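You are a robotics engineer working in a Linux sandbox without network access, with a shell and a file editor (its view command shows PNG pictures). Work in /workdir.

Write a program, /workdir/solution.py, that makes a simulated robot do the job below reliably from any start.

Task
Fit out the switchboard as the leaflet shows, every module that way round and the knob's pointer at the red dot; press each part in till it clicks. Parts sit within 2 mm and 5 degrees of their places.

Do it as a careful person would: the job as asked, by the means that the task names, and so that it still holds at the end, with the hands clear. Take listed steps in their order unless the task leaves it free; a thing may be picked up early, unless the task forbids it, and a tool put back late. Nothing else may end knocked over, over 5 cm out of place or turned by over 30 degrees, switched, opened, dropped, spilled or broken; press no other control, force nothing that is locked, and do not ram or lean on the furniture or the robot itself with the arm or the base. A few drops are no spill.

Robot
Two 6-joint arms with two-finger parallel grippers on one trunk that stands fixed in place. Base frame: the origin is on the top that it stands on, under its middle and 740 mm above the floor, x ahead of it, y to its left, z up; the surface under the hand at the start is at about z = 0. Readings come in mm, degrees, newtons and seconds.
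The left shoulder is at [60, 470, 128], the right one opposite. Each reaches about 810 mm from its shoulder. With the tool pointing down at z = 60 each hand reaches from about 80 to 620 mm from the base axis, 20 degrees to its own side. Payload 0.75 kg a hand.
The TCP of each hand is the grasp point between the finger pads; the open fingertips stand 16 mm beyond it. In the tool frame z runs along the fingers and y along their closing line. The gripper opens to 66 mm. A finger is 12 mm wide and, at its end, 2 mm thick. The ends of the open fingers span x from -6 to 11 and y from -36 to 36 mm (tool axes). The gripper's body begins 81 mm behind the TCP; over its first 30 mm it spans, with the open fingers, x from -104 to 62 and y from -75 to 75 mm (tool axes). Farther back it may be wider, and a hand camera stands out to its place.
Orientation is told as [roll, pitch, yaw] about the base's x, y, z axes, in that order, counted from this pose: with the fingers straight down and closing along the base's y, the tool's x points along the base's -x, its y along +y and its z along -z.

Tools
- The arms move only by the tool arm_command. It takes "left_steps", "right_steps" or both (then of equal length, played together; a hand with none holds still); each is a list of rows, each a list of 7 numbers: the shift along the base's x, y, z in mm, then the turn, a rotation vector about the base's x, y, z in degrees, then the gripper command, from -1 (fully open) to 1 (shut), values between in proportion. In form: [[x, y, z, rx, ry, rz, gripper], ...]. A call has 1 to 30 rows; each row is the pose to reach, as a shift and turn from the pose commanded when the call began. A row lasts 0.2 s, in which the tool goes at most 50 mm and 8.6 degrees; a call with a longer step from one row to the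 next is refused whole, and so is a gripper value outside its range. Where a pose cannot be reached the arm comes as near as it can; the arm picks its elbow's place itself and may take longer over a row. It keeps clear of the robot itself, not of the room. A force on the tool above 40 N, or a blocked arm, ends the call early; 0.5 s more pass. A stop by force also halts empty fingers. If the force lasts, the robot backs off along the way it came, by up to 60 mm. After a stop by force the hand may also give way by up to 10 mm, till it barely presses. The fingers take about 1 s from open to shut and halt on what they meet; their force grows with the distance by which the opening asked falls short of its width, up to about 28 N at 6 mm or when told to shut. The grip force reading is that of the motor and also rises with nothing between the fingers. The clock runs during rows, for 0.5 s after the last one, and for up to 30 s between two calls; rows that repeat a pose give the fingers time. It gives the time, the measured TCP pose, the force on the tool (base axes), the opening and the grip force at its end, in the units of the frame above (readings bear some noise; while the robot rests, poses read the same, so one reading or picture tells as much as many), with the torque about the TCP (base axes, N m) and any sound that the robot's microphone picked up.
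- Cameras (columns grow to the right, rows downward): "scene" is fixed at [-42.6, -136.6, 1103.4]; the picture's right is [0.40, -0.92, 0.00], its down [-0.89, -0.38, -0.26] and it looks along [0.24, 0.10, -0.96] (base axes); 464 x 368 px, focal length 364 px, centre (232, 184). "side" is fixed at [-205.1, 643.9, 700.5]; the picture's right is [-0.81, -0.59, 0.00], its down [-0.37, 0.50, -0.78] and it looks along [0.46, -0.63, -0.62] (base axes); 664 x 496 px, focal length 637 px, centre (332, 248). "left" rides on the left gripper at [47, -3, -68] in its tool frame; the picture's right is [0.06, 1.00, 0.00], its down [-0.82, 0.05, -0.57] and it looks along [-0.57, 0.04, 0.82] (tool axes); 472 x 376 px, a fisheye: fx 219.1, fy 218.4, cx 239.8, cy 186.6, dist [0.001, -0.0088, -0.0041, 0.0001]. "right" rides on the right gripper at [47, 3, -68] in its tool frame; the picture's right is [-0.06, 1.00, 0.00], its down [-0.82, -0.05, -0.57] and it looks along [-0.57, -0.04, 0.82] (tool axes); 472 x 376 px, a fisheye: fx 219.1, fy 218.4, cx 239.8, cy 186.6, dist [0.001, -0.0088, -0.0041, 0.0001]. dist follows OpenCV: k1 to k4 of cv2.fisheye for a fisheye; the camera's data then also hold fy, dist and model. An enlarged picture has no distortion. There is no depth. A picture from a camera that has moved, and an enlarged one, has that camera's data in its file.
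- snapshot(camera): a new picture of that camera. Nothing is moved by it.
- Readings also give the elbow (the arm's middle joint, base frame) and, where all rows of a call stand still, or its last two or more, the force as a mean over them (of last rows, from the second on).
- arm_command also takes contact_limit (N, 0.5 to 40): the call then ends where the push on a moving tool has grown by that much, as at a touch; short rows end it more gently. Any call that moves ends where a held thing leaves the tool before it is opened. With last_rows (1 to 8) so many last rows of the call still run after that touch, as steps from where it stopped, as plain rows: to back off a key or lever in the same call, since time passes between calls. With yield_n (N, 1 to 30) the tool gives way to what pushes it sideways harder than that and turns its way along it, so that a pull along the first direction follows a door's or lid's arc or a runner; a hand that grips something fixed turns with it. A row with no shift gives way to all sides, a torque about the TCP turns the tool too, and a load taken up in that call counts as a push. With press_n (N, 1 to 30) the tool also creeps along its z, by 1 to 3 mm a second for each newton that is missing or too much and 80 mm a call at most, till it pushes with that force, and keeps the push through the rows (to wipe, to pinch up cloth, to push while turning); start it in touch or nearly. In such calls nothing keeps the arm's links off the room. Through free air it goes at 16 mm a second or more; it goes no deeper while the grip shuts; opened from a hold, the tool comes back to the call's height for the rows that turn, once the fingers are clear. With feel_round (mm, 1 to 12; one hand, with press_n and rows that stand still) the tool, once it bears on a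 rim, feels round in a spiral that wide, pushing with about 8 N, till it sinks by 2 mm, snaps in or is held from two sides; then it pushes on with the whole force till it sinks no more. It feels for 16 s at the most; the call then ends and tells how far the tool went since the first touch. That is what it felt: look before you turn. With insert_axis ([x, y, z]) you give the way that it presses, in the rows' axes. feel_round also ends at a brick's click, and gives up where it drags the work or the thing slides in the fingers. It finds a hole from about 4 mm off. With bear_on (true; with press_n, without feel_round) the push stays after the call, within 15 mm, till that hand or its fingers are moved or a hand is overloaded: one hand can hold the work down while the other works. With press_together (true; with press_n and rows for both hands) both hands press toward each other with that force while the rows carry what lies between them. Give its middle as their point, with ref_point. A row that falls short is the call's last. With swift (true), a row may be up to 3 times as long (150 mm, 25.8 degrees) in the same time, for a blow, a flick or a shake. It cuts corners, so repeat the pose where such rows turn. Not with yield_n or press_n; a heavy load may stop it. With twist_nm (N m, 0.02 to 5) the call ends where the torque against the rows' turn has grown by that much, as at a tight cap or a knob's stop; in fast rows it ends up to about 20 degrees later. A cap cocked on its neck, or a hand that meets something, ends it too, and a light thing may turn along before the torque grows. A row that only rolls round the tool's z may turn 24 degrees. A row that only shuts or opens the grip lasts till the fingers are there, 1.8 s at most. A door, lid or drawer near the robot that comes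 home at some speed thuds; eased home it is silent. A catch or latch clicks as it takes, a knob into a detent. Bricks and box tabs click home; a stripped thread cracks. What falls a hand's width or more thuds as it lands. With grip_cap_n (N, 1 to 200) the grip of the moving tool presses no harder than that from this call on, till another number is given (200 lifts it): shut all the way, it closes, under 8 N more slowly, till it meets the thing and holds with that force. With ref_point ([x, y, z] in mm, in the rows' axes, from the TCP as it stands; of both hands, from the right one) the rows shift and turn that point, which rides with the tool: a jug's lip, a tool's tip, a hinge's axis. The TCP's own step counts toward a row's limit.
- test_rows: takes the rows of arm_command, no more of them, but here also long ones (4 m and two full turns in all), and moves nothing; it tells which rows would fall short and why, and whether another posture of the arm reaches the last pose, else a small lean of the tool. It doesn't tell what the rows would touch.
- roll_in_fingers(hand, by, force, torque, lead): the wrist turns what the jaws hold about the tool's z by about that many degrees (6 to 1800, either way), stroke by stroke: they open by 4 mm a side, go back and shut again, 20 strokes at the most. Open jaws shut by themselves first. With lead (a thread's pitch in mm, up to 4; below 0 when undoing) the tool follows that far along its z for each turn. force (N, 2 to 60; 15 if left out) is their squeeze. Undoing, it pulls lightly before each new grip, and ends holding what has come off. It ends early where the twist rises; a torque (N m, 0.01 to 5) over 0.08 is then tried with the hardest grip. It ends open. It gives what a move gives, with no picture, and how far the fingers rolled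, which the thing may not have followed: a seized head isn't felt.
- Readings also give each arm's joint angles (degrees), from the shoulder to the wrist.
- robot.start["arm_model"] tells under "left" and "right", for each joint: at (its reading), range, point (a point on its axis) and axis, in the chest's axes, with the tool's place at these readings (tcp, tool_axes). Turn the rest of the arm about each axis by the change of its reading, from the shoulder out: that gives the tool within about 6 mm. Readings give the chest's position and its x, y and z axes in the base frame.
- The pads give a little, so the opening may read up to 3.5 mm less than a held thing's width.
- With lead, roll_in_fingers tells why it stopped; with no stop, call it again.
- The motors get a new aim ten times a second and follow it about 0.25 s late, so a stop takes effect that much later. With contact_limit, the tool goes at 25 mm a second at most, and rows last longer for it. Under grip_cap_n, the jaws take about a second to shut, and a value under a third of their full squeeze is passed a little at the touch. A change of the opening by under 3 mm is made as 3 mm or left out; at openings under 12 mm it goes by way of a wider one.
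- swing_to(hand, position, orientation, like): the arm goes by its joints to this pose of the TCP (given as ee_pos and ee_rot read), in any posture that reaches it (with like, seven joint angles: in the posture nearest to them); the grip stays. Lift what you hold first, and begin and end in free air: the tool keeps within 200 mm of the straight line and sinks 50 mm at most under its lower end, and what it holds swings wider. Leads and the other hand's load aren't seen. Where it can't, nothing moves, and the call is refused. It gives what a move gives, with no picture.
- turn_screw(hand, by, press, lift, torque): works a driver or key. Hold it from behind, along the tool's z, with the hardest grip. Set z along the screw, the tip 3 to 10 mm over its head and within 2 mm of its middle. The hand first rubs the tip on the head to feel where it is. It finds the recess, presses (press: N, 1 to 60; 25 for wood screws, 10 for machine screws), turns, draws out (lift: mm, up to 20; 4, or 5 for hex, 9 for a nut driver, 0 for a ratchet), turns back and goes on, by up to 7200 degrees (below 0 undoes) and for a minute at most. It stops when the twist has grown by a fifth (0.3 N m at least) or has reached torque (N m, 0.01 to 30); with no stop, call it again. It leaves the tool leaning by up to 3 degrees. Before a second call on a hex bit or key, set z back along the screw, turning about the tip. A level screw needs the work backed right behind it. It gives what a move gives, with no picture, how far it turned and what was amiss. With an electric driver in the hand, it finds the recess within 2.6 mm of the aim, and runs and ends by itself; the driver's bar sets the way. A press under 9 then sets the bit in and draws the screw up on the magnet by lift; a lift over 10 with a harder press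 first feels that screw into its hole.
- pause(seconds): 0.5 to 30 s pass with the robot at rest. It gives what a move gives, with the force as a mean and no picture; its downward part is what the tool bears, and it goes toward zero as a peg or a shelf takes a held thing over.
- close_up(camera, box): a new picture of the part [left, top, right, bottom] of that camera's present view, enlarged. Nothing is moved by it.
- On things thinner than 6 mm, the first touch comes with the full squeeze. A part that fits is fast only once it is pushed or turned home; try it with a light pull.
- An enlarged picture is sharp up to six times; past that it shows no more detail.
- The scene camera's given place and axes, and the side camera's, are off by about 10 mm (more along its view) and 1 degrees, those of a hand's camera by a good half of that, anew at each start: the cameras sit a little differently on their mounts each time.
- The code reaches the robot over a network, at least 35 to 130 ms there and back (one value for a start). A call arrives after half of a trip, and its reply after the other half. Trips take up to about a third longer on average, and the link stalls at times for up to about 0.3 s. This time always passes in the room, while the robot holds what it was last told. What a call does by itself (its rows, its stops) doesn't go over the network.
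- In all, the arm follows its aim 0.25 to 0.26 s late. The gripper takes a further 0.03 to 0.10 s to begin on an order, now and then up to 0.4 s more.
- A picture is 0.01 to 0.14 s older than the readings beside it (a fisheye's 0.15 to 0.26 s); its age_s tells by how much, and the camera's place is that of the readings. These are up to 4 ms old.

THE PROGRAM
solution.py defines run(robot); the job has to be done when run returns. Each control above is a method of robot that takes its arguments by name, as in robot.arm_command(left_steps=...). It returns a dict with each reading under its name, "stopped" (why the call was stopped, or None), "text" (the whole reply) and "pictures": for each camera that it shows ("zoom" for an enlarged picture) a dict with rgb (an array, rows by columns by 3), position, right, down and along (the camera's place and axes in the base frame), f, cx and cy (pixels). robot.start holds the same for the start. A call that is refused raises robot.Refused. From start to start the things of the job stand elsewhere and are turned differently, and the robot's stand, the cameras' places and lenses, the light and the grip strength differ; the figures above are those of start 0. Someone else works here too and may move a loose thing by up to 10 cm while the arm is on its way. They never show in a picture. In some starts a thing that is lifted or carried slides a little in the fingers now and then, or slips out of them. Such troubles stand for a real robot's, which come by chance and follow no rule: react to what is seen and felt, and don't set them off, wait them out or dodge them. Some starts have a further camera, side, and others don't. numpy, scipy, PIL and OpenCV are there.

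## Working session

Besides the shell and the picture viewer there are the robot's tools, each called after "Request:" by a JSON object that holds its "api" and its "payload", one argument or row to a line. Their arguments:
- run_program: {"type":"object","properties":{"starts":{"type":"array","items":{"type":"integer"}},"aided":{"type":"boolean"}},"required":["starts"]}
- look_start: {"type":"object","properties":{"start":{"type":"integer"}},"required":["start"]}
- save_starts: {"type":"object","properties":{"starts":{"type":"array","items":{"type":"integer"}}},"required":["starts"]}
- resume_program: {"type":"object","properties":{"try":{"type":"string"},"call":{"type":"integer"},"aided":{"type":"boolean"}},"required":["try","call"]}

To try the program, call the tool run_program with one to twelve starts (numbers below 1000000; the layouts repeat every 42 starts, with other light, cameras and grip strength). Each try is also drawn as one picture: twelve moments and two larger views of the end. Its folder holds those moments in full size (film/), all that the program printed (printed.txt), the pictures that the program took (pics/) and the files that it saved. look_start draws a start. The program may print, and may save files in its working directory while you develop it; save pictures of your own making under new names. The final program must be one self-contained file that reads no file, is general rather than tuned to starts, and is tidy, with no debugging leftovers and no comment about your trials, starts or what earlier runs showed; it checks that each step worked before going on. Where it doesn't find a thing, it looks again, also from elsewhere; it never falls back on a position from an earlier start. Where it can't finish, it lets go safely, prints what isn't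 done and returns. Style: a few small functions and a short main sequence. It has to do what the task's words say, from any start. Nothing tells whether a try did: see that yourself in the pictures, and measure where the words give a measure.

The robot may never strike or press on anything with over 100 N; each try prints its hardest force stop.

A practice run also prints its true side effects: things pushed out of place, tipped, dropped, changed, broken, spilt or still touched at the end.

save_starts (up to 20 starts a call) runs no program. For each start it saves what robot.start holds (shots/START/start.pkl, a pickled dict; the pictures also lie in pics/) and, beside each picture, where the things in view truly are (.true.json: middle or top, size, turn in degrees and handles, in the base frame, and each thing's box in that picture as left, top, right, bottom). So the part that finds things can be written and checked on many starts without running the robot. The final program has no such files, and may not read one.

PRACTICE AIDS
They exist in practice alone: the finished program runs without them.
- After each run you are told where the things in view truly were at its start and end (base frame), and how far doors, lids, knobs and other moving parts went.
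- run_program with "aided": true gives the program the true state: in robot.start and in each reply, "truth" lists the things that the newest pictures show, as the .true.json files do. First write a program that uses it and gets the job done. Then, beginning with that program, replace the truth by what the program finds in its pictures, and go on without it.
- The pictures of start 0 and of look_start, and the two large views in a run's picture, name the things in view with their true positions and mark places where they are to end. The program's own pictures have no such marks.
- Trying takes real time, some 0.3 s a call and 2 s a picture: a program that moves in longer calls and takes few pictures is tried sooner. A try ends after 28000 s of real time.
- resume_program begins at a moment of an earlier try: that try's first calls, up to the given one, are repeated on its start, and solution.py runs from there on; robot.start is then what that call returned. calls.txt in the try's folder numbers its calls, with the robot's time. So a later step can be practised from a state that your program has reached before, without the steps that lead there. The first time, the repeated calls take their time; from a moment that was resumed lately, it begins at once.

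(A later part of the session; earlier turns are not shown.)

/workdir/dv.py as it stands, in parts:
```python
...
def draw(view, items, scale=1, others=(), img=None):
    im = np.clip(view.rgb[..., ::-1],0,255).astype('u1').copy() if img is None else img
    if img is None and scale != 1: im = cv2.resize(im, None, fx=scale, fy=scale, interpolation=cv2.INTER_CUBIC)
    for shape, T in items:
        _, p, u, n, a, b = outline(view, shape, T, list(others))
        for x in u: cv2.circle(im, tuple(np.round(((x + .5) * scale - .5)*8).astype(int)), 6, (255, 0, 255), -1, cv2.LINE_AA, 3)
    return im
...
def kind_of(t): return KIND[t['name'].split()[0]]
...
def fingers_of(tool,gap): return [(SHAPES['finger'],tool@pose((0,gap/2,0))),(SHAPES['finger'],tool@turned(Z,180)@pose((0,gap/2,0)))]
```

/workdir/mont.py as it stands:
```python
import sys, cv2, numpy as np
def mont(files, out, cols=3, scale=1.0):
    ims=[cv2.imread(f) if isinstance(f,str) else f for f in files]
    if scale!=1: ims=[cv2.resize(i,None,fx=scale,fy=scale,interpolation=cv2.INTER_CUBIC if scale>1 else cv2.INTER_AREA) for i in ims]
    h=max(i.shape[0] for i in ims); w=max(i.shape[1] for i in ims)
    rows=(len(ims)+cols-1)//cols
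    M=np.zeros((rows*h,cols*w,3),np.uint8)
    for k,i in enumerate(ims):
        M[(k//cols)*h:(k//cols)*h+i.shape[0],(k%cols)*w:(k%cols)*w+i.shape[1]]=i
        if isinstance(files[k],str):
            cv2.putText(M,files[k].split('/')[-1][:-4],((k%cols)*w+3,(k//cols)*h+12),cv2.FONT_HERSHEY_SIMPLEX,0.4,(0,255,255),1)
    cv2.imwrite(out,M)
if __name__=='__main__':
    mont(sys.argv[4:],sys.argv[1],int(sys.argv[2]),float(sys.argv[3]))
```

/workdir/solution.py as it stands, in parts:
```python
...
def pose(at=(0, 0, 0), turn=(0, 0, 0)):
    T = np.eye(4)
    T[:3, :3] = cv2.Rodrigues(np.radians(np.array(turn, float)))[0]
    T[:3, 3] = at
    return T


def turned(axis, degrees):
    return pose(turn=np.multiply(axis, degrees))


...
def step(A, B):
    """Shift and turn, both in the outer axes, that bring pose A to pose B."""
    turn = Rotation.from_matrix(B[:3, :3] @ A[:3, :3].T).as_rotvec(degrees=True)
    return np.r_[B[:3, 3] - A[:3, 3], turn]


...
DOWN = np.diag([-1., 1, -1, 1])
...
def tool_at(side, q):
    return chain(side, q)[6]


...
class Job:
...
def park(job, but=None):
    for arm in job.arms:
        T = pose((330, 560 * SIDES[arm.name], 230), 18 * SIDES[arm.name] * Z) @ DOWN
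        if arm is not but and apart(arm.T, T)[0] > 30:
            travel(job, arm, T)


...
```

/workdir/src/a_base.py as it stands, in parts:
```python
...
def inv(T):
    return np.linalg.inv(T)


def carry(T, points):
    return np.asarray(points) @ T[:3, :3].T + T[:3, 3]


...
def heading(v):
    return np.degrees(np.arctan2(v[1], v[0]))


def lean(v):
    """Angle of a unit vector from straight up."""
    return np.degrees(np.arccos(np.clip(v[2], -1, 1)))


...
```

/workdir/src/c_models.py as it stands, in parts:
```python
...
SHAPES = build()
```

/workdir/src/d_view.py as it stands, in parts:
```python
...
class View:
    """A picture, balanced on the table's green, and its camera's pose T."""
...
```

```bash
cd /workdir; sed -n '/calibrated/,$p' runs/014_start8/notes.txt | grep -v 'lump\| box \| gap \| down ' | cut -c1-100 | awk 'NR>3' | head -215
```

```text
  51   route regulator left cost 1.30 2.00 lean 14.00 direct
  54   inspect regulator 0.98 [-1.47 -1.02  9.67  0.67 -0.65 -0.08]
  54   route regulator left cost 0.40 2.00 lean 14.00 direct
  62   hold 0.77 [ 0.28  0.07 -0.24 -0.33 -0.71 -0.19]
  62   off [ 0.82 -1.11 45.53  0.21  0.55 -0.4 ] 1.59
  65   hold 0.79 [-0.09 -0.28  0.01 -0.02  0.02  0.03]
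  65   off [-0.64  0.75 35.71  0.2   0.35  0.07] 1.02
  68   hold 0.72 [ 0.15  0.03 -0.03  0.   -0.03 -0.  ]
  68   off [ 0.27 -0.02 29.97 -0.2  -0.19  0.13] 0.33
  71   hold 0.75 [-0.11  0.2  -0.61  0.09  0.03 -0.04]
  71   off [-1.11  1.34 24.72  0.16  0.17  0.18] 1.83
  74   hold 0.77 [ 0.   -0.23  0.91 -0.06 -0.02  0.05]
  74   off [ 0.11 -0.94 24.15 -0.27 -0.09 -0.07] 0.98
  77   hold 0.78 [-0.19 -0.21 -0.39  0.06  0.05  0.01]
  77   off [ 0.59 -0.7  22.95 -0.13 -0.25 -0.05] 0.94
  80   hold 0.77 [ 0.24  0.08 -0.29  0.06 -0.02 -0.04]
  80   off [-0.29  0.57 30.25  0.04  0.28  0.08] 0.67
  83   hold 0.72 [ 0.04  0.23 -0.06 -0.04 -0.04  0.02]
  83   off [-0.81  0.16 27.81  0.1   0.22  0.09] 0.87
  86   hold 0.75 [-0.03  0.07  0.23 -0.01  0.04  0.01]
  86   off [-0.1   0.19 23.23  0.09 -0.08  0.02] 0.23
  87   in [ 1.14  0.63 15.38  0.29 -0.38  0.01] [1.9, -2.3, 4.0] 0
  88   in [ 0.25 -0.37  1.9  -0.25  0.15 -0.07] [0.6, -2.7, 3.7] 0
  94   press 4 [-0.26  1.39  3.8 ] [1.6, -5.6, 3.5] 0
  95   press 8 [-0.22  1.01  1.43] [1.1, -3.2, 15.3] 0
  96   press 12 [-0.09  1.13  1.47] [2.4, -4.2, 17.3] 0
  97   press 16 [0.01 1.13 1.37] [-0.9, 4.4, 19.2] 0
  98   press 20 [-0.08  1.53  0.46] [-1.7, 5.6, 23.8] 1
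 102   seated 1.00 [-0.13  0.02 -0.79  0.15 -0.44  0.  ]
 102 FITTED regulator 1 149.10
 102   route knob right cost 1.90 0.20 lean 7.00 direct
 106   inspect knob 0.79 [-0.74  3.51 -2.98 -0.53 -0.08  1.68]
 106   route knob right cost 0.90 0.20 lean 7.00 direct
 114   poor hold 0.56
 114   hold 0.59 [ 2.44 -1.2  -3.42  4.88  3.36  2.67]
 114   off [ 2.4   0.39 50.63  5.26 -2.88 -2.24] 2.90
 117   hold 0.67 [ 0.1   0.18 -1.37  0.55 -1.26  0.95]
 117   off [-0.29  0.03 27.57  0.52  1.08 -0.75] 0.46
 120   hold 0.69 [ 0.46  0.13 -1.41  0.08 -0.54  0.37]
 120   off [ 0.19 -0.09 24.28  0.15  0.96 -0.29] 0.28
 123   hold 0.64 [ 0.66 -0.28 -1.33  0.47 -1.34  0.97]
 123   off [ 0.94  0.79 19.    0.42  1.01 -0.98] 1.45
 126   hold 0.64 [ 0.27  0.19 -0.75  0.88 -0.34  0.42]
 126   off [ 1.14  1.02 15.44  1.14  0.48 -0.67] 1.68
 129   hold 0.66 [-0.24  0.13 -0.14  0.02 -0.05 -0.01]
 129   off [ 1.05  1.11 15.51  0.34 -0.14  0.26] 1.59
 132   hold 0.65 [ 0.1  -0.32 -0.27 -0.04  0.09 -0.  ]
 132   off [-1.31 -0.39 20.3  -0.33 -0.14 -0.42] 1.47
 135   hold 0.63 [ 0.18  0.23  0.19  0.22 -0.22  0.16]
 135   off [ 0.24 -2.08 17.1   0.   -0.15  0.4 ] 2.18
 138   hold 0.65 [-0.37 -0.2   0.19 -0.08  0.16 -0.07]
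 138   off [-3.2   0.27 17.76 -0.08  0.59 -0.02] 3.22
 141   hold 0.64 [ 0.18 -0.01 -0.25  0.01 -0.03 -0.09]
 141   off [-2.67  0.65 16.65  0.14  0.55 -0.13] 2.78
 142   in [-2.45  0.57 16.68  0.54  1.51  0.27] [3.4, 11.9, 24.3] 0
 145   hold 0.66 [ 0.1   0.11  0.1  -0.11  0.22  0.04]
 145   off [ 6.67 -0.91 23.83 -0.05 -1.72 -0.15] 6.76
 148   hold 0.68 [-0.14 -0.04  0.01  0.15 -0.19  0.04]
 148   off [ 0.17 -1.03 27.99 -0.34  0.21  0.22] 1.09
 151   hold 0.65 [ 0.34 -0.03 -0.19  0.04 -0.03 -0.06]
 151   off [ 0.55 -0.52 16.84 -0.24 -0.65 -0.46] 0.86
 152   in [ 0.68 -0.47 16.73  0.26  0.33  0.06] [-2.4, -1.0, 27.7] 0
 155   hold 0.70 [-0.19  0.09  0.17  0.1   0.11  0.06]
 155   off [-2.04  1.07 26.23  0.22  0.45 -0.01] 2.31
 158   hold 0.64 [ 0.09  0.21 -0.05  0.33  0.07  0.17]
 158   off [ 1.71  0.56 25.76  0.48 -0.51 -0.14] 1.83
 161   hold 0.65 [-0.25 -0.43 -0.03 -0.3   0.09 -0.09]
 161   off [ 0.39 -0.13 16.58 -0.73 -0.6   0.01] 0.42
 162   in [ 0.42 -0.22 16.5   0.25  0.5  -0.23] [0.7, -0.4, 26.3] 0
 163 MISS knob it does not go in
 170   poor hold 0.49
 170   hold 0.50 [-1.06  0.27  5.39 -4.36  3.35 -4.85]
 170   route knob right cost 0.00 0.10 lean 5.00 direct
 173   hold 0.60 [-0.16  0.18 -0.23 -1.48  0.44 -0.69]
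 173   off [-1.63 -0.09 45.03 -1.82 -0.48  0.59] 1.76
 176   poor hold 0.59
 176   hold 0.67 [ 0.95 -0.24 -4.09  5.64 -3.2   5.27]
 176   off [ 1.14  1.28 30.24  6.04  3.02 -5.06] 2.83
 179   hold 0.69 [ 0.59 -0.49 -0.56  0.11 -0.3   0.05]
 179   off [-0.24 -0.54 24.43  0.41  0.57  0.05] 0.61
 182   hold 0.65 [-0.31  0.27  0.4   0.03 -0.24  0.04]
 182   off [-1.55  1.9  19.36  0.43  1.06 -0.02] 2.46
 185   hold 0.65 [ 0.43  0.12 -0.7  -0.02  0.03  0.02]
 185   off [ 1.18  0.49 15.93 -0.07 -0.08 -0.11] 1.30
 188   hold 0.67 [-0.23  0.15 -0.29 -0.03  0.08 -0.1 ]
 188   off [ 2.23  0.34 11.09 -0.07 -0.95 -0.24] 2.31
 191   hold 0.64 [ 0.13 -0.24 -0.27  0.17 -0.21  0.12]
 191   off [-1.39 -1.02 20.95 -0.27  0.02  0.45] 1.82
 194   hold 0.65 [-0.28  0.11  0.13  0.02  0.09  0.03]
 194   off [ 0.51  0.41 19.69  0.14 -0.01  0.08] 0.67
 197   hold 0.66 [-0.27 -0.15  0.69 -0.11  0.04 -0.08]
 197   off [ 1.26 -0.25 16.27  0.15 -0.09 -0.47] 1.40
 200   hold 0.64 [ 0.12  0.23 -0.32 -0.06 -0.03  0.09]
 200   off [-1.    0.07 16.61 -0.16  0.42  0.2 ] 1.05
 201   in [-1.4   0.06 16.39  0.29  0.95 -0.27] [0.9, 1.9, 26.3] 0
 204   hold 0.67 [ 0.52  0.22 -0.22  0.22  0.36 -0.09]
 204   off [ 0.46  0.39 26.54  0.31 -0.46  0.44] 0.70
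 207   hold 0.68 [ 0.2  -0.3  -0.13  0.03  0.05  0.01]
 207   off [ 0.52 -0.78 25.98 -0.2  -0.37  0.  ] 0.94
 210   hold 0.66 [-0.15  0.13  0.2  -0.02  0.15 -0.03]
 210   off [ 0.55 -0.04 16.69 -0.32 -0.64  0.07] 0.57
 211   in [ 0.57 -0.03 16.6   0.18  0.32 -0.02] [-0.2, -2.1, 27.9] 0
 214   hold 0.63 [-0.14 -0.07 -0.53  0.11 -0.02 -0.  ]
 214   off [ 0.17  0.03 21.27  0.18  0.14  0.01] 0.17
 217   hold 0.67 [ 0.1   0.33 -0.89  0.37 -0.85  0.6 ]
 217   off [ 0.08  0.22 27.98  0.44  0.72 -0.9 ] 0.44
 220   hold 0.65 [ 0.6  -0.07  1.14  0.32  0.56 -0.19]
 220   off [-0.09  0.07 18.53  0.09 -1.01  0.52] 0.23
 221   in [-0.05  0.29 16.92  0.32  0.52  0.18] [0.8, 2.2, 24.6] 0
 222 MISS knob it does not go in
 229   poor hold 0.45
 229   hold 0.48 [-2.04 -0.06  5.56 -2.04  4.45 -2.77]
 229   route knob right cost 0.00 0.40 lean 7.00 direct
 232   hold 0.60 [-0.08 -0.71 -1.1  -0.26 -0.91  0.35]
 232   off [-1.52 -0.16 47.93 -0.56  1.25 -0.41] 1.62
 235   hold 0.63 [ 0.2   0.4  -0.93 -0.07 -0.61  0.13]
 235   off [ 1.65  0.44 26.89 -0.    0.47 -0.72] 1.87
 238   hold 0.65 [ 0.6   0.18 -1.89  0.33 -1.26  0.73]
 238   off [-2.03  1.13 23.72  0.44  1.37 -0.28] 2.38
 241   hold 0.65 [ 0.43 -0.04 -1.49  1.   -0.78  1.09]
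 241   off [ 1.   -0.19 19.23  1.11  0.77 -1.08] 1.26
 244   hold 0.63 [ 0.33 -0.14  0.09  0.15 -0.17  0.06]
 244   off [ 0.57 -0.89 16.59  0.39  0.17 -0.49] 1.17
 247   hold 0.65 [-0.43  0.   -0.03  0.09  0.07  0.01]
 247   off [ 0.18 -0.55 16.44  0.16  0.01  0.01] 0.58
 248   in [-0.11 -0.42 16.06  0.17  0.83  0.28] [-3.8, -6.8, 27.1] 0
 251   hold 0.68 [ 0.52 -0.11 -0.4   0.39  0.48  0.31]
 251   off [-0.02  0.55 24.49  0.54 -0.49 -0.3 ] 0.62
 254   hold 0.68 [-0.21  0.16  0.04  0.68  0.21  0.36]
 254   off [-0.14  0.55 27.02  0.7  -0.51 -0.48] 0.67
 257   hold 0.63 [ 0.05 -0.13  0.5  -0.6  -0.05 -0.32]
 257   off [ 2.03  0.54 13.94 -1.04 -0.69  0.42] 2.20
 260   hold 0.63 [-0.03  0.53 -0.38 -0.03 -0.11 -0.08]
 260   off [ 1.48  0.74 10.8  -0.12 -0.4   0.01] 1.66
 263   hold 0.65 [ 0.12  0.07 -0.3  -0.12 -0.17  0.03]
 263   off [ 1.52  0.69 11.16 -0.15 -0.22 -0.05] 1.68
 266   hold 0.65 [ 0.07 -0.29  0.33 -0.01  0.37 -0.07]
 266   off [ 1.61  0.54  7.99  0.05 -0.19 -0.38] 1.79
 269   hold 0.65 [-0.06  0.12 -0.35  0.08 -0.23  0.02]
 269   off [-2.51 -2.4  24.16 -0.16  0.78  0.27] 3.54
 272   hold 0.65 [ 0.65 -0.87 -0.04  0.32  0.06  0.12]
 272   off [-0.45  0.46 19.38  0.3   0.36 -0.15] 0.68
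 275   hold 0.63 [-0.79  0.52  0.36 -0.07 -0.04 -0.08]
 275   off [ 0.65  0.28 16.42  0.22  0.06 -0.03] 0.72
 276   in [ 0.82  0.57 16.12  0.1   0.17  0.25] [-4.1, -8.4, 17.4] 0
 279   hold 0.66 [ 0.31  0.11  0.   -0.25 -0.   -0.05]
 279   off [-1.28  0.31 24.95 -0.35  0.14 -0.21] 1.37
 282   hold 0.63 [ 0.06  0.45 -0.58 -0.09 -0.4   0.01]
 282   off [ 1.17 -0.53 23.68 -0.39 -0.02 -0.28] 1.35
 285   hold 0.63 [-0.32 -0.52  0.25  0.02  0.3  -0.02]
 285   off [ 0.92 -0.34 20.21 -0.04 -0.45  0.2 ] 1.03
 288   hold 0.64 [ 0.01  0.19  0.18  0.08  0.07 -0.04]
 288   off [-0.65  0.03 17.87  0.02 -0.23  0.06] 0.66
 289   in [-1.33  0.36 16.49  0.52  0.73 -0.05] [0.4, 0.1, 23.2] 0
 290 MISS knob it does not go in
 297   poor hold 0.21
 297   hold 0.39 [ 0.61 -0.24  3.42  6.78  1.43  3.58]
 297 MISS knob it is not seen in the hand
 302   poor hold 0.23
 302   hold 0.48 [ -0.55   1.14   9.14 -14.29   9.79  -3.53]
 302   route knob right cost 0.00 0.40 lean 8.00 direct
 305   poor hold 0.48
 305   hold 0.60 [-0.87 -1.32 -0.44 11.09 -1.96  1.5 ]
 305   off [-0.7   2.77 45.78 10.67  2.83 -2.37] 3.45
 308   poor hold 0.57
 308   hold 0.59 [ 1.05 -0.05 -5.26  8.81 -6.13  3.66]
 308   off [ 0.16 -0.96 32.44  8.33  6.57 -4.26] 1.88
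 311   hold 0.61 [ 0.07 -0.15 -0.28 -1.16 -0.32 -0.75]
 311   off [ 0.38  0.87 21.97 -0.7  -0.05  0.61] 1.09
 314   poor hold 0.58
 314   hold 0.67 [ 0.09  0.55 -0.51 -4.34 -0.46 -2.71]
 314   off [ 0.99 -0.1  17.37 -5.09  0.33  2.32] 1.51
 317   hold 0.64 [ 0.23 -0.07 -0.01  0.02  0.03  0.04]
 317   off [-0.03  0.02 16.92  0.04  0.06 -0.08] 0.06
 318   in [-0.64  0.12 16.19  0.37  0.89 -0.2 ] [0.6, -2.8, 25.0] 0
 321   hold 0.67 [ 0.98 -0.3  -0.08  0.5   2.88  0.75]
 321   off [ 0.93  0.09 24.69  1.08 -2.79 -0.44] 1.03
 324   hold 0.70 [-0.15 -0.21 -0.54 -0.07 -0.18  0.05]
 324   off [ 0.5  -2.41 20.13 -0.99 -1.2   0.16] 2.50
 327   hold 0.67 [-0.15 -0.11 -0.02  0.06 -0.36  0.08]
 327   off [ 0.33  0.35 19.14 -0.03  0.18  0.06] 0.49
 328   in [-0.51  1.13 16.64  0.57  1.25 -0.1 ] [1.0, 0.4, 22.8] 0
 331   hold 0.62 [ 0.75  0.01 -0.02  0.28  2.38  0.62]
 331   off [-0.2   0.09 27.84  0.69 -2.26 -0.27] 0.27
 334   hold 0.68 [-0.17  0.29 -0.14  0.01 -0.05  0.13]
 334   off [ 1.82 -0.19 19.87 -0.6  -1.07 -0.11] 1.85
 337   hold 0.69 [ 0.12 -0.09  0.01  0.13  0.02 -0.06]
 337   off [-0.13 -0.43 18.82 -0.13 -0.15  0.07] 0.46
 338   in [-0.11 -0.33 16.99  0.55  1.02 -0.22] [-1.6, -3.9, 22.2] 0
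 339 MISS knob it does not go in
 346   poor hold 0.51
 346   hold 0.53 [-1.31 -0.09  5.87 -1.93  5.97 -2.8 ]
 346   route knob right cost 0.00 0.60 lean 9.00 direct
 349   hold 0.60 [-0.02  0.07  2.23 -0.85  1.58  2.02]
 349   off [-1.46 -1.31 44.1  -1.4  -1.31 -1.45] 2.29
 352   hold 0.65 [-0.06 -0.18  0.16 -0.3   0.26  0.14]
 352   off [ 0.94  1.47 26.61 -0.41 -0.68 -0.5 ] 1.86
 355   hold 0.65 [ 0.21  0.14  0.05  0.02 -0.01  0.03]
 355   off [-0.2  -0.45 19.83  0.16 -0.12  0.13] 0.52
 358   hold 0.64 [ 0.08  0.03  0.07 -0.06 -0.   -0.08]
 358   off [-0.36 -0.89 16.84  0.11  0.29  0.24] 1.01
 361   hold 0.65 [-0.17 -0.09 -0.17  0.18 -0.04  0.01]
 361   off [ 0.09 -0.03 17.75  0.09  0.22 -0.15] 0.13
 362   in [-0.88  0.1  10.99 -0.05  0.71 -0.29] [-0.7, -3.1, 16.7] 0
 365   hold 0.64 [-0.1   0.05 -0.41 -0.03  0.09 -0.02]
 365   off [ 1.32  0.53 23.62 -0.18 -1.03 -0.08] 1.44
 368   hold 0.62 [ 0.27 -0.07  0.4   0.   -0.06 -0.09]
 368   off [ 1.48 -0.27 27.33 -0.15 -0.17  0.6 ] 1.64
 371   hold 0.62 [-0.06 -0.03  0.18 -0.25  0.13 -0.02]
 371   off [-0.11  0.98 23.5   0.08  0.39 -0.28] 1.05
 374   hold 0.65 [ 0.05  0.43  0.14 -0.07  0.01 -0.06]
 374   off [-0.42  0.18 17.91  0.25  0.07 -0.07] 0.47
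 375   in [-0.13 -0.64 11.   -0.18  0.55  0.03] [0.9, -0.8, 19.8] 0
 378   hold 0.62 [-0.1  -0.31 -0.3   0.16  0.06  0.13]
 378   off [ 0.97  0.45 22.68 -0.05 -1.01 -0.07] 1.08
```

```bash
cd /workdir && sed -n '/^ 378   off/,$p' runs/014_start8/notes.txt | grep -v 'lump\| box \| gap \| down \| hold ' | cut -c1-100 | head -90; cat > a6.py <<'EOF'
from dv import *
R=pickle.load(open(sys.argv[1]+'/rec.pkl','rb')); L=R['log']
for k in R['kept']:
    if k.get('kind')=='knob' and int(sys.argv[2])<=k['call']<=int(sys.argv[3]):
        t={kind_of(x):x for x in L[k['call']][2]['truth']}
        print(k['call'],k['what'],carry(k['T'],8.5*Z).round(1),round(lean(k['T'][:3,2])),round(heading(k['T'][:3,0])),'true',*[(t[n]['centre'],t[n]['tilt'],t[n]['yaw']) for n in ('knob','regulator') if n in t])
EOF
python3 a6.py runs/014_start8 100 200;python3 a6.py runs/014_start8 355 420
```

```text
 378   off [ 0.97  0.45 22.68 -0.05 -1.01 -0.07] 1.08
 381   off [-0.27 -0.11 27.06  0.19 -0.28 -0.09] 0.31
 384   off [ 0.05 -0.3  23.23  0.15  0.15  0.03] 0.32
 387   off [ 0.65  0.3  18.5  -0.19  0.19  0.22] 0.77
 388   in [ 0.36  0.18  3.64  0.14  0.09 -0.01] [0.5, -0.6, 4.1] 0
 389   in [ 0.46  0.15  1.32  0.24  0.09 -0.04] [1.3, -2.5, 9.1] 0
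 395   press 4 [-0.23 -0.74  3.44] [0.2, -0.8, 1.8] 0
 396   press 8 [-0.6  -0.53  1.04] [2.3, 1.4, 18.4] 1
 400   seated 0.66 [-0.67  0.34 -2.37  2.33 -2.31  3.66]
 400 FITTED knob 1 392.90
 400   route frame left cost 1.20 0.00 lean 0.00 direct
 403   inspect frame 0.89 [ 2.    2.07 -1.61  3.37  2.09  0.38]
 403   route frame left cost 0.60 0.00 lean 0.00 direct
 411   off [ 1.42  1.68 41.6   0.37  1.24  0.22] 2.56
 413   off [ 0.25 -0.25 24.65 -0.36 -0.17 -0.54] 1.31
 415   off [-0.05 -0.16 18.65  0.08 -0.37 -0.02] 0.20
 417   off [-0.48  0.35 16.76 -0.09  0.16  0.18] 0.88
 418   in [ 0.02  0.21  2.67 -0.07  0.17  0.15] [1.3, -1.9, 3.5] 1
 419   in [ 0.57  0.34  1.35 -0.07 -0.23  0.07] [1.7, -6.0, 15.2] 1
 425   press 4 [-1.14  2.56  1.04] [-0.7, 5.1, 2.0] 0
 426   press 8 [-0.82  1.27  1.01] [0.1, -1.7, 5.4] 0
 427   press 12 [-0.59  1.17  0.98] [1.3, -7.0, 10.7] 0
 428   press 16 [-0.6   1.28  0.86] [-3.3, 7.4, 16.9] 0
 429   press 20 [-0.59  1.27  0.57] [-0.5, 3.8, 20.9] 0
 430   press 24 [-0.81  1.57  0.04] [-3.5, 5.1, 27.2] 1
 433   seated 0.79 [-0.17  0.04  0.21  0.27 -0.16 -0.57]
 433 FITTED frame 1 442.50
 433   route frame right cost 1.40 0.10 lean 0.00 direct
 436   inspect frame 0.89 [-0.64  2.6   2.45  0.73 -1.93  0.  ]
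 436   route frame right cost 0.30 0.10 lean 0.00 direct
 444   off [ 1.19 -0.16 46.89  0.19  0.19 -0.01] 1.21
 446   off [ 0.11 -0.5  25.15  0.18 -0.02 -0.07] 0.64
 448   off [-0.57  0.12 19.01 -0.55 -0.14 -0.07] 0.65
 450   off [ 0.42  0.01 15.11 -0.25 -0.29 -0.14] 0.56
 451   in [-0.08 -0.01  2.44  0.16  0.31  0.14] [0.6, 0.6, 3.7] 1
 452   in [-0.25 -0.02  2.   -0.13  0.1  -0.04] [-4.4, -14.2, 2.9] 1
 458   press 4 [-0.9  -0.95  6.25] [-2.7, -3.3, 2.6] 0
 459   press 8 [-0.68 -0.96  1.15] [-0.1, 2.6, 11.5] 0
 460   press 12 [-0.99 -1.64  0.27] [-0.7, 2.2, 19.2] 1
 463   seated 0.86 [ 0.44  0.1   0.69  0.18 -0.06 -0.01]
 463 FITTED frame 1 488.60
106 inspect [ 154.4 -348.5    5.2] 0 -134 true ([159.0, -348.0, 9.0], 0, -135.0) ([263.0, -68.0, 40.0], 0, -90.0)
114 hold [262.9 -73.2 109.2] 6 -93 true ([263.0, -70.0, 108.0], 1, -92.0) ([263.0, -68.0, 40.0], 0, -90.0)
117 hold [263.  -70.9  86.1] 1 -92 true ([263.0, -67.0, 83.0], 6, -89.0) ([263.0, -68.0, 40.0], 0, -90.0)
120 hold [263.1 -71.5  83.3] 1 -91 true ([263.0, -67.0, 79.0], 6, -89.0) ([263.0, -68.0, 40.0], 0, -90.0)
123 hold [264.2 -72.2  77.7] 1 -92 true ([264.0, -67.0, 72.0], 6, -88.0) ([263.0, -68.0, 40.0], 0, -90.0)
126 hold [264.4 -72.4  74.3] 1 -91 true ([264.0, -67.0, 68.0], 6, -87.0) ([263.0, -68.0, 40.0], 0, -90.0)
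129 hold [264.5 -71.9  74.4] 0 -91 true ([264.0, -67.0, 68.0], 7, -87.0) ([263.0, -68.0, 40.0], 0, -90.0)
132 hold [263.3 -69.6  79.3] 0 -91 true ([263.0, -65.0, 73.0], 8, -87.0) ([263.0, -68.0, 40.0], 0, -90.0)
135 hold [261.3 -71.2  75.9] 0 -90 true ([261.0, -66.0, 69.0], 8, -86.0) ([263.0, -68.0, 40.0], 0, -90.0)
138 hold [263.8 -67.8  76.4] 1 -91 true ([263.0, -63.0, 70.0], 8, -87.0) ([263.0, -68.0, 40.0], 0, -90.0)
141 hold [264.1 -68.4  75.4] 1 -91 true ([264.0, -63.0, 69.0], 7, -87.0) ([263.0, -68.0, 40.0], 0, -90.0)
145 hold [262.3 -77.5  82.8] 2 -91 true ([262.0, -73.0, 76.0], 8, -87.0) ([263.0, -68.0, 40.0], 0, -90.0)
148 hold [262.5 -71.1  86.8] 0 -91 true ([262.0, -66.0, 80.0], 8, -87.0) ([263.0, -68.0, 40.0], 0, -90.0)
151 hold [263.  -71.6  75.6] 1 -91 true ([263.0, -67.0, 69.0], 8, -87.0) ([263.0, -68.0, 40.0], 0, -90.0)
155 hold [264.4 -69.   85. ] 0 -91 true ([264.0, -64.0, 79.0], 7, -87.0) ([263.0, -68.0, 40.0], 0, -90.0)
158 hold [263.7 -72.6  84.6] 1 -91 true ([264.0, -68.0, 78.0], 8, -87.0) ([263.0, -68.0, 40.0], 0, -90.0)
161 hold [263.5 -71.3  75.4] 1 -91 true ([263.0, -66.0, 69.0], 8, -87.0) ([263.0, -68.0, 40.0], 0, -90.0)
170 hold [ 327.5 -560.2  221.3] 5 162 true ([337.0, -558.0, 220.0], 7, 161.0) ([263.0, -68.0, 40.0], 0, -90.0)
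173 hold [263.3 -69.6 103.6] 2 -90 true ([263.0, -66.0, 102.0], 4, -91.0) ([263.0, -68.0, 40.0], 0, -90.0)
176 hold [263.3 -72.7  88.9] 7 -96 true ([264.0, -68.0, 84.0], 4, -92.0) ([263.0, -68.0, 40.0], 0, -90.0)
179 hold [263.1 -71.2  83.1] 1 -91 true ([263.0, -66.0, 77.0], 7, -87.0) ([263.0, -68.0, 40.0], 0, -90.0)
182 hold [265.3 -69.7  77.2] 1 -91 true ([265.0, -65.0, 71.0], 7, -87.0) ([263.0, -68.0, 40.0], 0, -90.0)
185 hold [264.  -72.5  74.6] 0 -91 true ([264.0, -67.0, 68.0], 8, -87.0) ([263.0, -68.0, 40.0], 0, -90.0)
188 hold [263.8 -73.   70. ] 1 -91 true ([263.0, -68.0, 63.0], 8, -87.0) ([263.0, -68.0, 40.0], 0, -90.0)
191 hold [261.5 -69.1  80. ] 0 -91 true ([261.0, -64.0, 73.0], 8, -86.0) ([262.0, -68.0, 40.0], 0, -90.0)
194 hold [262.8 -71.   78.7] 0 -91 true ([262.0, -66.0, 72.0], 8, -87.0) ([262.0, -68.0, 40.0], 0, -90.0)
197 hold [262.2 -71.8  75. ] 0 -91 true ([262.0, -67.0, 69.0], 7, -87.0) ([262.0, -68.0, 40.0], 0, -90.0)
200 hold [262.5 -69.6  75.4] 0 -91 true ([262.0, -65.0, 69.0], 8, -87.0) ([262.0, -68.0, 40.0], 0, -90.0)
355 hold [260.9 -67.9  78.4] 0 -91 true ([261.0, -64.0, 78.0], 7, -86.0) ([261.0, -65.0, 40.0], 0, -90.0)
358 hold [260.6 -67.8  75.2] 0 -91 true ([261.0, -64.0, 75.0], 7, -86.0) ([261.0, -65.0, 40.0], 0, -90.0)
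361 hold [261.4 -68.2  76.5] 0 -91 true ([261.0, -65.0, 76.0], 7, -86.0) ([261.0, -65.0, 40.0], 0, -90.0)
365 hold [262.2 -69.1  82.9] 1 -91 true ([262.0, -66.0, 82.0], 7, -86.0) ([261.0, -65.0, 40.0], 0, -90.0)
368 hold [261.3 -69.7  85.7] 0 -90 true ([261.0, -66.0, 85.0], 7, -86.0) ([261.0, -65.0, 40.0], 0, -90.0)
371 hold [262.5 -68.   82.1] 0 -91 true ([262.0, -65.0, 81.0], 7, -87.0) ([261.0, -65.0, 40.0], 0, -90.0)
374 hold [261.6 -67.7  76.2] 0 -91 true ([262.0, -64.0, 75.0], 7, -86.0) ([261.0, -65.0, 40.0], 0, -90.0)
378 hold [261.9 -68.8  81.4] 1 -91 true ([262.0, -65.0, 81.0], 7, -86.0) ([261.0, -65.0, 40.0], 0, -90.0)
381 hold [261.3 -68.   85.7] 1 -91 true ([261.0, -64.0, 85.0], 7, -86.0) ([261.0, -65.0, 40.0], 0, -90.0)
384 hold [261.2 -67.9  81.8] 0 -91 true ([261.0, -65.0, 81.0], 7, -86.0) ([261.0, -65.0, 40.0], 0, -90.0)
387 hold [262.  -68.7  77. ] 0 -91 true ([262.0, -65.0, 76.0], 7, -86.0) ([261.0, -65.0, 40.0], 0, -90.0)
400 seated [261.4 -67.1  56.3] 3 -87 true ([261.0, -65.0, 58.0], 0, -85.0) ([261.0, -65.0, 40.0], 0, -90.0)
```

```bash
cd /workdir && cat >> dv.py <<'EOF'
def load(run):
    R=pickle.load(open(run+'/rec.pkl','rb')); return R['log'],R['kept']
def pic(L,i):
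    n,k,r=L[i]; p=dict(list(r['pictures'].values())[0]); p['rgb']=cv2.imdecode(p['rgb'],1); return p
def views_of(L,k):
    """wide and newest view for a kept record"""
    i=k['call']; j=max(n for n in range(i+1) if L[n][0]=='snapshot')
    w=View(pic(L,j)); m=k['cam']@inv(w.T); w.T=k['cam']
    if L[i][0]=='close_up' and k['what']!='box':
        z=View(pic(L,i),w.gain); z.T=m@z.T; return w,z
    return w,w
def tile(ims,cols,path,size=(400,330)):
    out=[]
    for im in ims:
        s=min(size[0]/im.shape[1],size[1]/im.shape[0]); im=cv2.resize(im,None,fx=s,fy=s,interpolation=cv2.INTER_AREA); c=np.zeros((size[1],size[0],3),'u1'); c[:im.shape[0],:im.shape[1]]=im[:size[1],:size[0]]; out.append(c)
    out+=[out[0]*0]*(-len(out)%cols); cv2.imwrite(path,np.vstack([np.hstack(out[i:i+cols]) for i in range(0,len(out),cols)]))
EOF
cat > a7.py <<'EOF'
from dv import *
ims=[]
for a in sys.argv[1:]:
    run,calls=a.split(':'); L,K=load('runs/'+run)
    for c in map(int,calls.split(',')):
        k=[k for k in K if k['call']==c and (k['what']!='box' or c<0)][0]; w,z=views_of(L,k)
        im=draw(z,[(SHAPES[k['kind']],k['T'])],others=fingers_of(k['tool'],k['gap'])); cv2.putText(im,f"{c} {k['what']} {k['share']:.2f}",(5,25),0,0.9,(0,255,255),2); ims.append(im)
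tile(ims,4,'v/a7.png')
EOF
grep -n 'inspect knob\|hold\|seated\|MISS\| in ' runs/014_start2/notes.txt | cut -c1-90 | sed -n 6,40p;  python3 a7.py 014_start8:106,114,126,170,297,358,400
```

```text
64:  82   seated 1.00 [-0.08  0.01 -0.8   0.21 -0.45 -0.01]
67:  86   inspect knob 0.88 [-0.98 -1.8  -1.14 -0.15  0.58 -1.74]
73:  93 MISS knob it is not gripped well
77: 102   inspect knob 0.89 [-0.14 -0.18  0.08 -0.28  0.6   0.02]
83: 109 MISS knob it is not gripped well
87: 118   inspect knob 0.82 [ 0.15 -0.1  -0.23  0.25  0.48  0.34]
91: 126   hold 0.65 [ 0.28  1.18 -0.13 -0.77 -0.6   1.04]
94: 129   hold 0.63 [ 1.2  -0.16 -1.57 -0.16  2.91  0.06]
97: 132   hold 0.66 [0.7  0.01 0.07 0.54 0.11 0.16]
100: 135   hold 0.66 [-0.21 -0.06  0.01  0.13  0.01  0.05]
103: 138   hold 0.70 [-0.11  0.03 -0.33  0.09  0.03  0.02]
106: 139   in [-1.04  1.01  3.92  0.17  0.04  0.29] [1.3, 2.3, 3.3] 0
107: 140   in [-0.64  0.34  0.73  0.16  0.12  0.04] [6.4, 9.6, 13.0] 0
113: 153   seated 0.81 [-0.08  0.68 -1.41  1.94  1.98  0.31]
115: 153 MISS frame no way to bring it
118: 159 MISS frame no way to bring it
121: 163 MISS frame no way to bring it
124: 167 MISS frame no way to bring it
127: 171 MISS frame no way to bring it
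130: 175 MISS frame no way to bring it
133: 179 MISS frame no way to bring it
136: 183 MISS frame no way to bring it
```

View /workdir/v/a7.png

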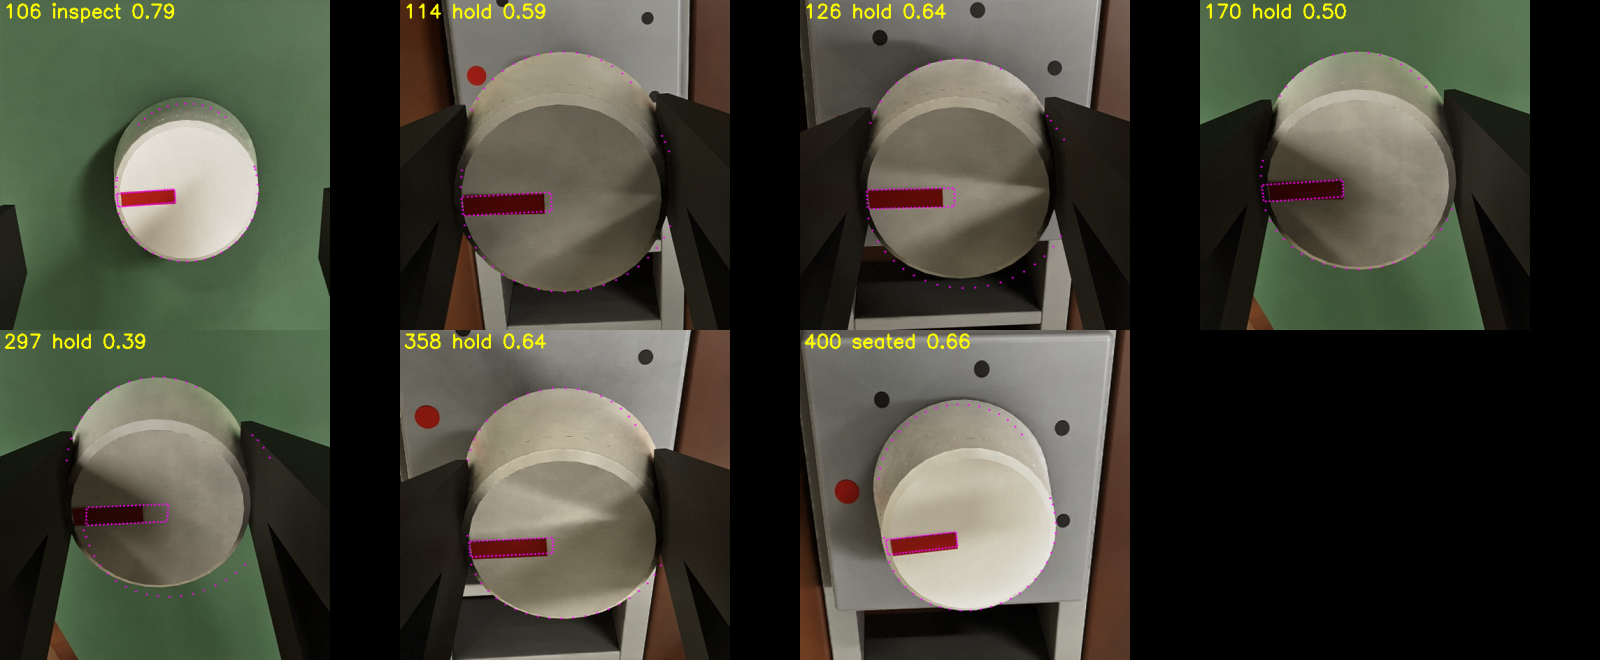

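```bash
cd /workdir && grep ' gap \| down ' runs/014_start2/notes.txt | head -12;  sed -n '/FITTED reg/,$p' runs/014_start3/notes.txt | grep -v 'lump\| box \| frame ' | cut -c1-120 | head -70; python3 - <<'EOF'
from dv import *
L,K=load('runs/014_start8')
for t in L[0][2]['truth']: print(t['name'],t['size'],t.get('foot_top_z'))
EOF
```

```text
  55   down [ 1.67 -0.68 -0.04 -0.08 -0.46  0.42]
  56   down [-0.34  0.15 -0.95 -0.05  0.03 -0.18]
  57   gap 43.80 45.14
  89   down [ 0.41  0.6  37.05 -0.03 -0.37  1.22]
  90   down [ 0.31  0.5  36.85 -0.03 -0.37  1.22]
  91   down [ 0.21  0.4  36.75 -0.03 -0.37  1.22]
  92   gap 0.00 26
 105   down [ 0.28  0.06 40.93 -0.16 -0.43  0.16]
 106   down [ 0.18 -0.04 40.83 -0.16 -0.43  0.16]
 107   down [-0.13 -0.14 40.53 -0.16 -0.43  0.16]
 108   gap 0.00 26
 121   down [-1.38  0.13  0.57 -0.12 -0.06 -0.18]
 135 FITTED regulator 1 186.60
 135   route knob right cost 1.30 1.40 lean 14.00 direct
 138   inspect knob 0.73 [ 0.88  0.62 -0.01 -0.84 -0.45 -6.31]
 138   route knob right cost 0.40 1.40 lean 14.00 direct
 141   down [-0.28 -0.12  0.24 -0.19 -0.13 -0.2 ]
 142   gap 25.50 26
 146   hold 0.64 [ 1.1  -0.38 -2.54  1.53  2.23  1.97]
 146   off [-2.2  -1.09 48.5  -2.19  1.33 -2.46] 3.01
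 149   hold 0.61 [ 0.02  0.31  0.42 -0.42  0.52  0.76]
 149   off [ 0.1  -0.92 24.22  0.13  1.01 -0.58] 1.06
 152   hold 0.63 [-0.06  0.06 -0.05 -0.56  0.46  0.12]
 152   off [-0.21  0.91 22.98  0.11  0.37 -0.14] 0.97
 155   hold 0.70 [ 0.14 -0.13 -0.21  0.45 -0.33 -0.15]
 155   off [-0.45  0.16 15.86  0.1  -0.5   0.13] 0.51
 156   in [ 0.55  0.48 10.81  0.55 -0.31 -0.15] [-0.3, 1.2, 9.3] 1
 159   hold 0.66 [-0.17 -0.09 -0.23  1.3  -0.54 -0.06]
 159   off [-0.36 -0.21 28.17 -1.25 -0.86  0.11] 0.44
 162   hold 0.67 [ 0.   -0.06 -0.07  0.49 -0.07  0.24]
 162   off [ 0.58 -0.99 25.92 -0.54 -0.41 -0.42] 1.24
 165   hold 0.69 [ 0.14  0.02  0.2  -0.37  0.44  0.49]
 165   off [-0.93 -0.27 19.75  0.19  0.8  -0.48] 1.08
 168   hold 0.62 [ 0.07 -0.04  0.26  0.14  0.35  0.39]
 168   off [ 0.04 -0.21 18.45 -0.15  0.61 -0.5 ] 0.33
 169   in [ 2.59  1.01  9.96  0.41 -0.85  0.08] [5.8, 6.4, 12.4] 1
 172   poor hold 0.59
 172   hold 0.69 [-2.4   0.81  3.26 -1.69  5.78  1.35]
 172   off [ 1.13  2.02 22.66 -1.89  6.26 -0.78] 2.53
 175   hold 0.65 [-0.24 -0.55 -0.55  0.67 -1.72 -0.83]
 175   off [-2.16 -0.21 29.39  0.05 -1.61  0.44] 2.27
 178   hold 0.73 [-0.16 -0.32 -0.14 -0.31 -0.59 -3.02]
 178   off [ 1.45 -0.12 27.05 -0.07 -1.58  3.35] 2.21
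 181   hold 0.75 [ 0.06 -0.04  0.94 -0.34 -0.34 -0.32]
 181   off [ 0.47  1.81 16.47  0.51  0.23  0.29] 1.93
 184   hold 0.81 [-0.19  1.13  0.39 -2.49  3.56  1.7 ]
 184   off [-1.13 -1.77 11.7   0.26  4.8  -1.01] 2.35
 187   hold 0.61 [-0.01 -0.35  0.1   0.62  1.13 -0.37]
 187   off [ 0.49  0.32  8.56 -1.31  0.68  0.48] 0.70
 188   in [ 0.34  1.19  7.53  0.42 -0.4  -0.25] [8.8, 11.0, 0.5] 1
 189   in [ 0.43  1.51  7.59  0.56 -0.45  0.28] [-2.3, -0.8, 12.8] 1
 195   press 4 [-0.85  1.43  8.57] [-7.1, -10.0, -1.2] 0
 196   press 8 [-1.53 -0.16 -3.34] [0.7, 1.7, 4.2] 0
 197   press 12 [-3.03  0.14 -4.44] [3.3, 3.5, 1.1] 0
 198   press 16 [-4.02 -1.14 -7.21] [1.3, 3.0, 1.3] 0
 199   press 20 [-3.4  -0.36 -6.79] [-3.2, -4.2, 0.5] 0
 200   press 24 [-4.41 -0.25 -8.31] [-5.7, -8.3, -0.1] 0
 201   press 28 [ -4.7   -2.04 -13.9 ] [-4.1, -6.1, 0.8] 0
 202   press 32 [ -4.81  -2.05 -14.22] [2.1, 1.5, 8.3] 0
 203   press 36 [ -4.72  -2.04 -14.13] [-2.9, -1.7, 9.4] 0
 204   press 40 [ -4.71  -2.04 -14.31] [-1.3, -0.1, 13.0] 0
 205   press 44 [ -4.7   -2.05 -14.31] [3.4, 4.0, 17.7] 0
 206   press 48 [ -4.71  -2.04 -14.31] [1.5, 0.0, 20.0] 0
 207   press 52 [ -4.72  -2.04 -14.33] [3.9, 5.2, 26.9] 0
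 208   press 56 [ -4.71  -2.03 -14.3 ] [0.9, 0.4, 24.1] 0
 209   press 60 [ -4.61  -2.12 -14.29] [-2.1, -4.4, 26.0] 0
 215   press 4 [-0.68 -0.93  6.19] [-7.7, -10.5, -1.0] 0
 216   press 8 [-1.87 -1.98 -7.28] [0.4, 2.0, 13.1] 0
 217   press 12 [-1.85 -2.09 -7.25] [2.9, 4.7, 3.1] 0
 218   press 16 [-1.85 -2.07 -7.23] [1.1, 3.6, 6.5] 0
 219   press 20 [-1.85 -2.09 -7.25] [3.6, 3.2, 8.6] 0
 220   press 24 [-2.04 -2.21 -7.36] [0.7, -0.6, 7.6] 0
 221   press 28 [-2.33 -2.39 -7.62] [-0.8, -1.0, 10.1] 0
 222   press 32 [-2.23 -2.28 -7.71] [-4.5, -7.1, 11.2] 0
 223   press 36 [-2.24 -2.28 -7.73] [1.2, 0.4, 17.5] 0
 224   press 40 [-2.62 -2.69 -7.91] [0.7, -1.9, 18.8] 0
 225   press 44 [-2.64 -2.66 -7.82] [-5.5, -10.3, 16.9] 0
 226   press 48 [-2.65 -2.66 -8.03] [4.8, 6.1, 30.1] 0
 227   press 52 [ -5.36  -3.94 -14.34] [4.2, 6.3, 33.9] 0
 228   press 56 [ -5.35  -3.93 -14.32] [-7.8, -12.0, 25.7] 0
 229   press 60 [ -5.36  -3.93 -14.33] [-1.8, -3.7, 33.5] 0
 235   press 4 [-1.4  -0.62  3.71] [1.3, 1.6, 4.0] 0
switch box [240.0, 198.0, 40.0] [0.0, 40.0]
light switch module [22.0, 45.0, 29.0] [-2.0, 23.0]
light switch module [22.0, 45.0, 29.0] [-2.0, 23.0]
light switch module [22.0, 45.0, 29.0] [-2.0, 23.0]
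bell push module [22.0, 45.0, 29.0] [0.0, 29.0]
light switch module [22.0, 45.0, 29.0] [-2.0, 23.0]
light switch module [22.0, 45.0, 29.0] [-2.0, 23.0]
fan regulator module [45.0, 45.0, 40.0] [0.0, 40.0]
fuse module [45.0, 45.0, 29.0] [0.0, 29.0]
power switch module [22.0, 45.0, 29.0] [-2.0, 23.0]
socket module [45.0, 45.0, 29.0] [0.0, 29.0]
power switch module [22.0, 45.0, 29.0] [-2.0, 23.0]
socket module [45.0, 45.0, 29.0] [0.0, 29.0]
regulator knob [27.0, 26.0, 17.0] [0.0, 17.0]
cover frame [206.0, 59.0, 8.0] [0.0, 17.0]
cover frame [206.0, 59.0, 8.0] [0.0, 24.0]
```

```bash
cd /workdir && python3 - <<'EOF'
from dv import *
import re
for run in ('014_start2','014_start3','014_start8','012_start8'):
    L,K=load('runs/'+run)
    n=0
    for i,(name,k,r) in enumerate(L):
        m=[l for l in r['text'].split('\n') if 'reach' in l or 'short' in l]
        if m and n<8:
            n+=1; s='left' if 'left_steps' in k else 'right'; print(run,i,r[s+'_ee_pos'],r[s+'_ee_rot'],r[s+'_joint angles'],m[0][:230], [x for x in r if 'reach' in x], r['stopped'])
EOF
```

```text
014_start2 87 [183.0, -393.1, 61.3] [-2.6, 9.6, 63.6] [40.5, -26.4, 0.0, 149.8, -6.8, 64.6, -20.1] right hand out of reach, approached as far as the arm can: row 1 (row 1: the arm would meet the robot's body; short by 4.0 mm and 0.0 degrees) ['right hand out of reach, approached as far as the arm can'] None
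014_start2 88 [182.7, -393.8, 60.9] [-2.6, 9.6, 63.5] [40.3, -26.3, 0.0, 149.9, -6.8, 64.5, -20.0] right hand out of reach, approached as far as the arm can: row 1 (row 1: the arm would meet the robot's body; short by 12.0 mm and 1.0 degrees) ['right hand out of reach, approached as far as the arm can'] None
014_start2 89 [182.7, -393.8, 60.7] [-2.6, 9.6, 63.4] [40.3, -26.3, 0.0, 149.9, -6.8, 64.4, -19.9] right hand out of reach, approached as far as the arm can: row 1 (row 1: the arm would meet the robot's body; short by 19.0 mm and 1.0 degrees) ['right hand out of reach, approached as far as the arm can'] None
014_start2 90 [182.6, -393.9, 60.5] [-2.6, 9.6, 63.4] [40.3, -26.3, 0.0, 150.0, -6.8, 64.4, -19.9] right hand out of reach, approached as far as the arm can: row 1 (row 1: the arm would meet the robot's body; short by 19.0 mm and 0.0 degrees) ['right hand out of reach, approached as far as the arm can'] None
014_start2 91 [182.5, -394.0, 60.4] [-2.6, 9.6, 63.4] [40.3, -26.3, 0.0, 150.0, -6.8, 64.4, -19.9] right hand out of reach, approached as far as the arm can: row 1 (row 1: the arm would meet the robot's body; short by 19.0 mm and 0.0 degrees) ['right hand out of reach, approached as far as the arm can'] None
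014_start2 103 [183.0, -394.4, 65.1] [-2.4, 10.1, 62.3] [40.0, -26.6, 0.0, 149.1, -6.6, 66.1, -19.5] right hand out of reach, approached as far as the arm can: row 1 (row 1: the arm would meet the robot's body; short by 9.0 mm and 0.0 degrees) ['right hand out of reach, approached as far as the arm can'] None
014_start2 104 [182.9, -394.5, 64.9] [-2.4, 10.1, 62.3] [40.0, -26.5, 0.0, 149.2, -6.6, 66.0, -19.5] right hand out of reach, approached as far as the arm can: row 1 (row 1: the arm would meet the robot's body; short by 14.0 mm and 0.0 degrees) ['right hand out of reach, approached as far as the arm can'] None
014_start2 105 [182.7, -394.6, 64.7] [-2.4, 10.2, 62.3] [40.0, -26.5, 0.0, 149.2, -6.6, 66.0, -19.5] right hand out of reach, approached as far as the arm can: row 1 (row 1: the arm would meet the robot's body; short by 21.0 mm and 0.0 degrees) ['right hand out of reach, approached as far as the arm can'] None
```

```bash
cd /workdir && cat > exp6.py <<'EOF'

def run(robot):
    job = Job(robot); park(job)
    arm = job.arms[1]
    C = tool_at(arm.name, arm.aimed)
    def test(poses):
        t = time.time(); r = robot.test_rows(right_steps=[[*map(float, step(C, T)), -1.0] for T in poses])
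        print(round(time.time() - t, 2), list(r.keys()), r['text'][:700]); print()
    test([pose((183, -393, z), 63 * Z) @ turned(Y, 10) @ DOWN for z in range(200, 10, -10)])
    test([pose((60, -90, z), 0 * Z) @ DOWN for z in (200, 100, 20)])
    test([pose((60, -90, 20), 0 * Z) @ DOWN])
    test([pose((200, -90, 20), 0 * Z) @ DOWN])
    test([pose((x, 0, 20), 0 * Z) @ DOWN for x in range(250, 50, -10)])
    test([pose((x, 0, 20), 90 * Z) @ DOWN for x in range(250, 50, -10)])
    test([pose((x, 0, 20), 180 * Z) @ DOWN for x in range(250, 50, -10)])
EOF
cat src/*.py exp6.py rec.py > solution.py
```

```text
(no output)
```

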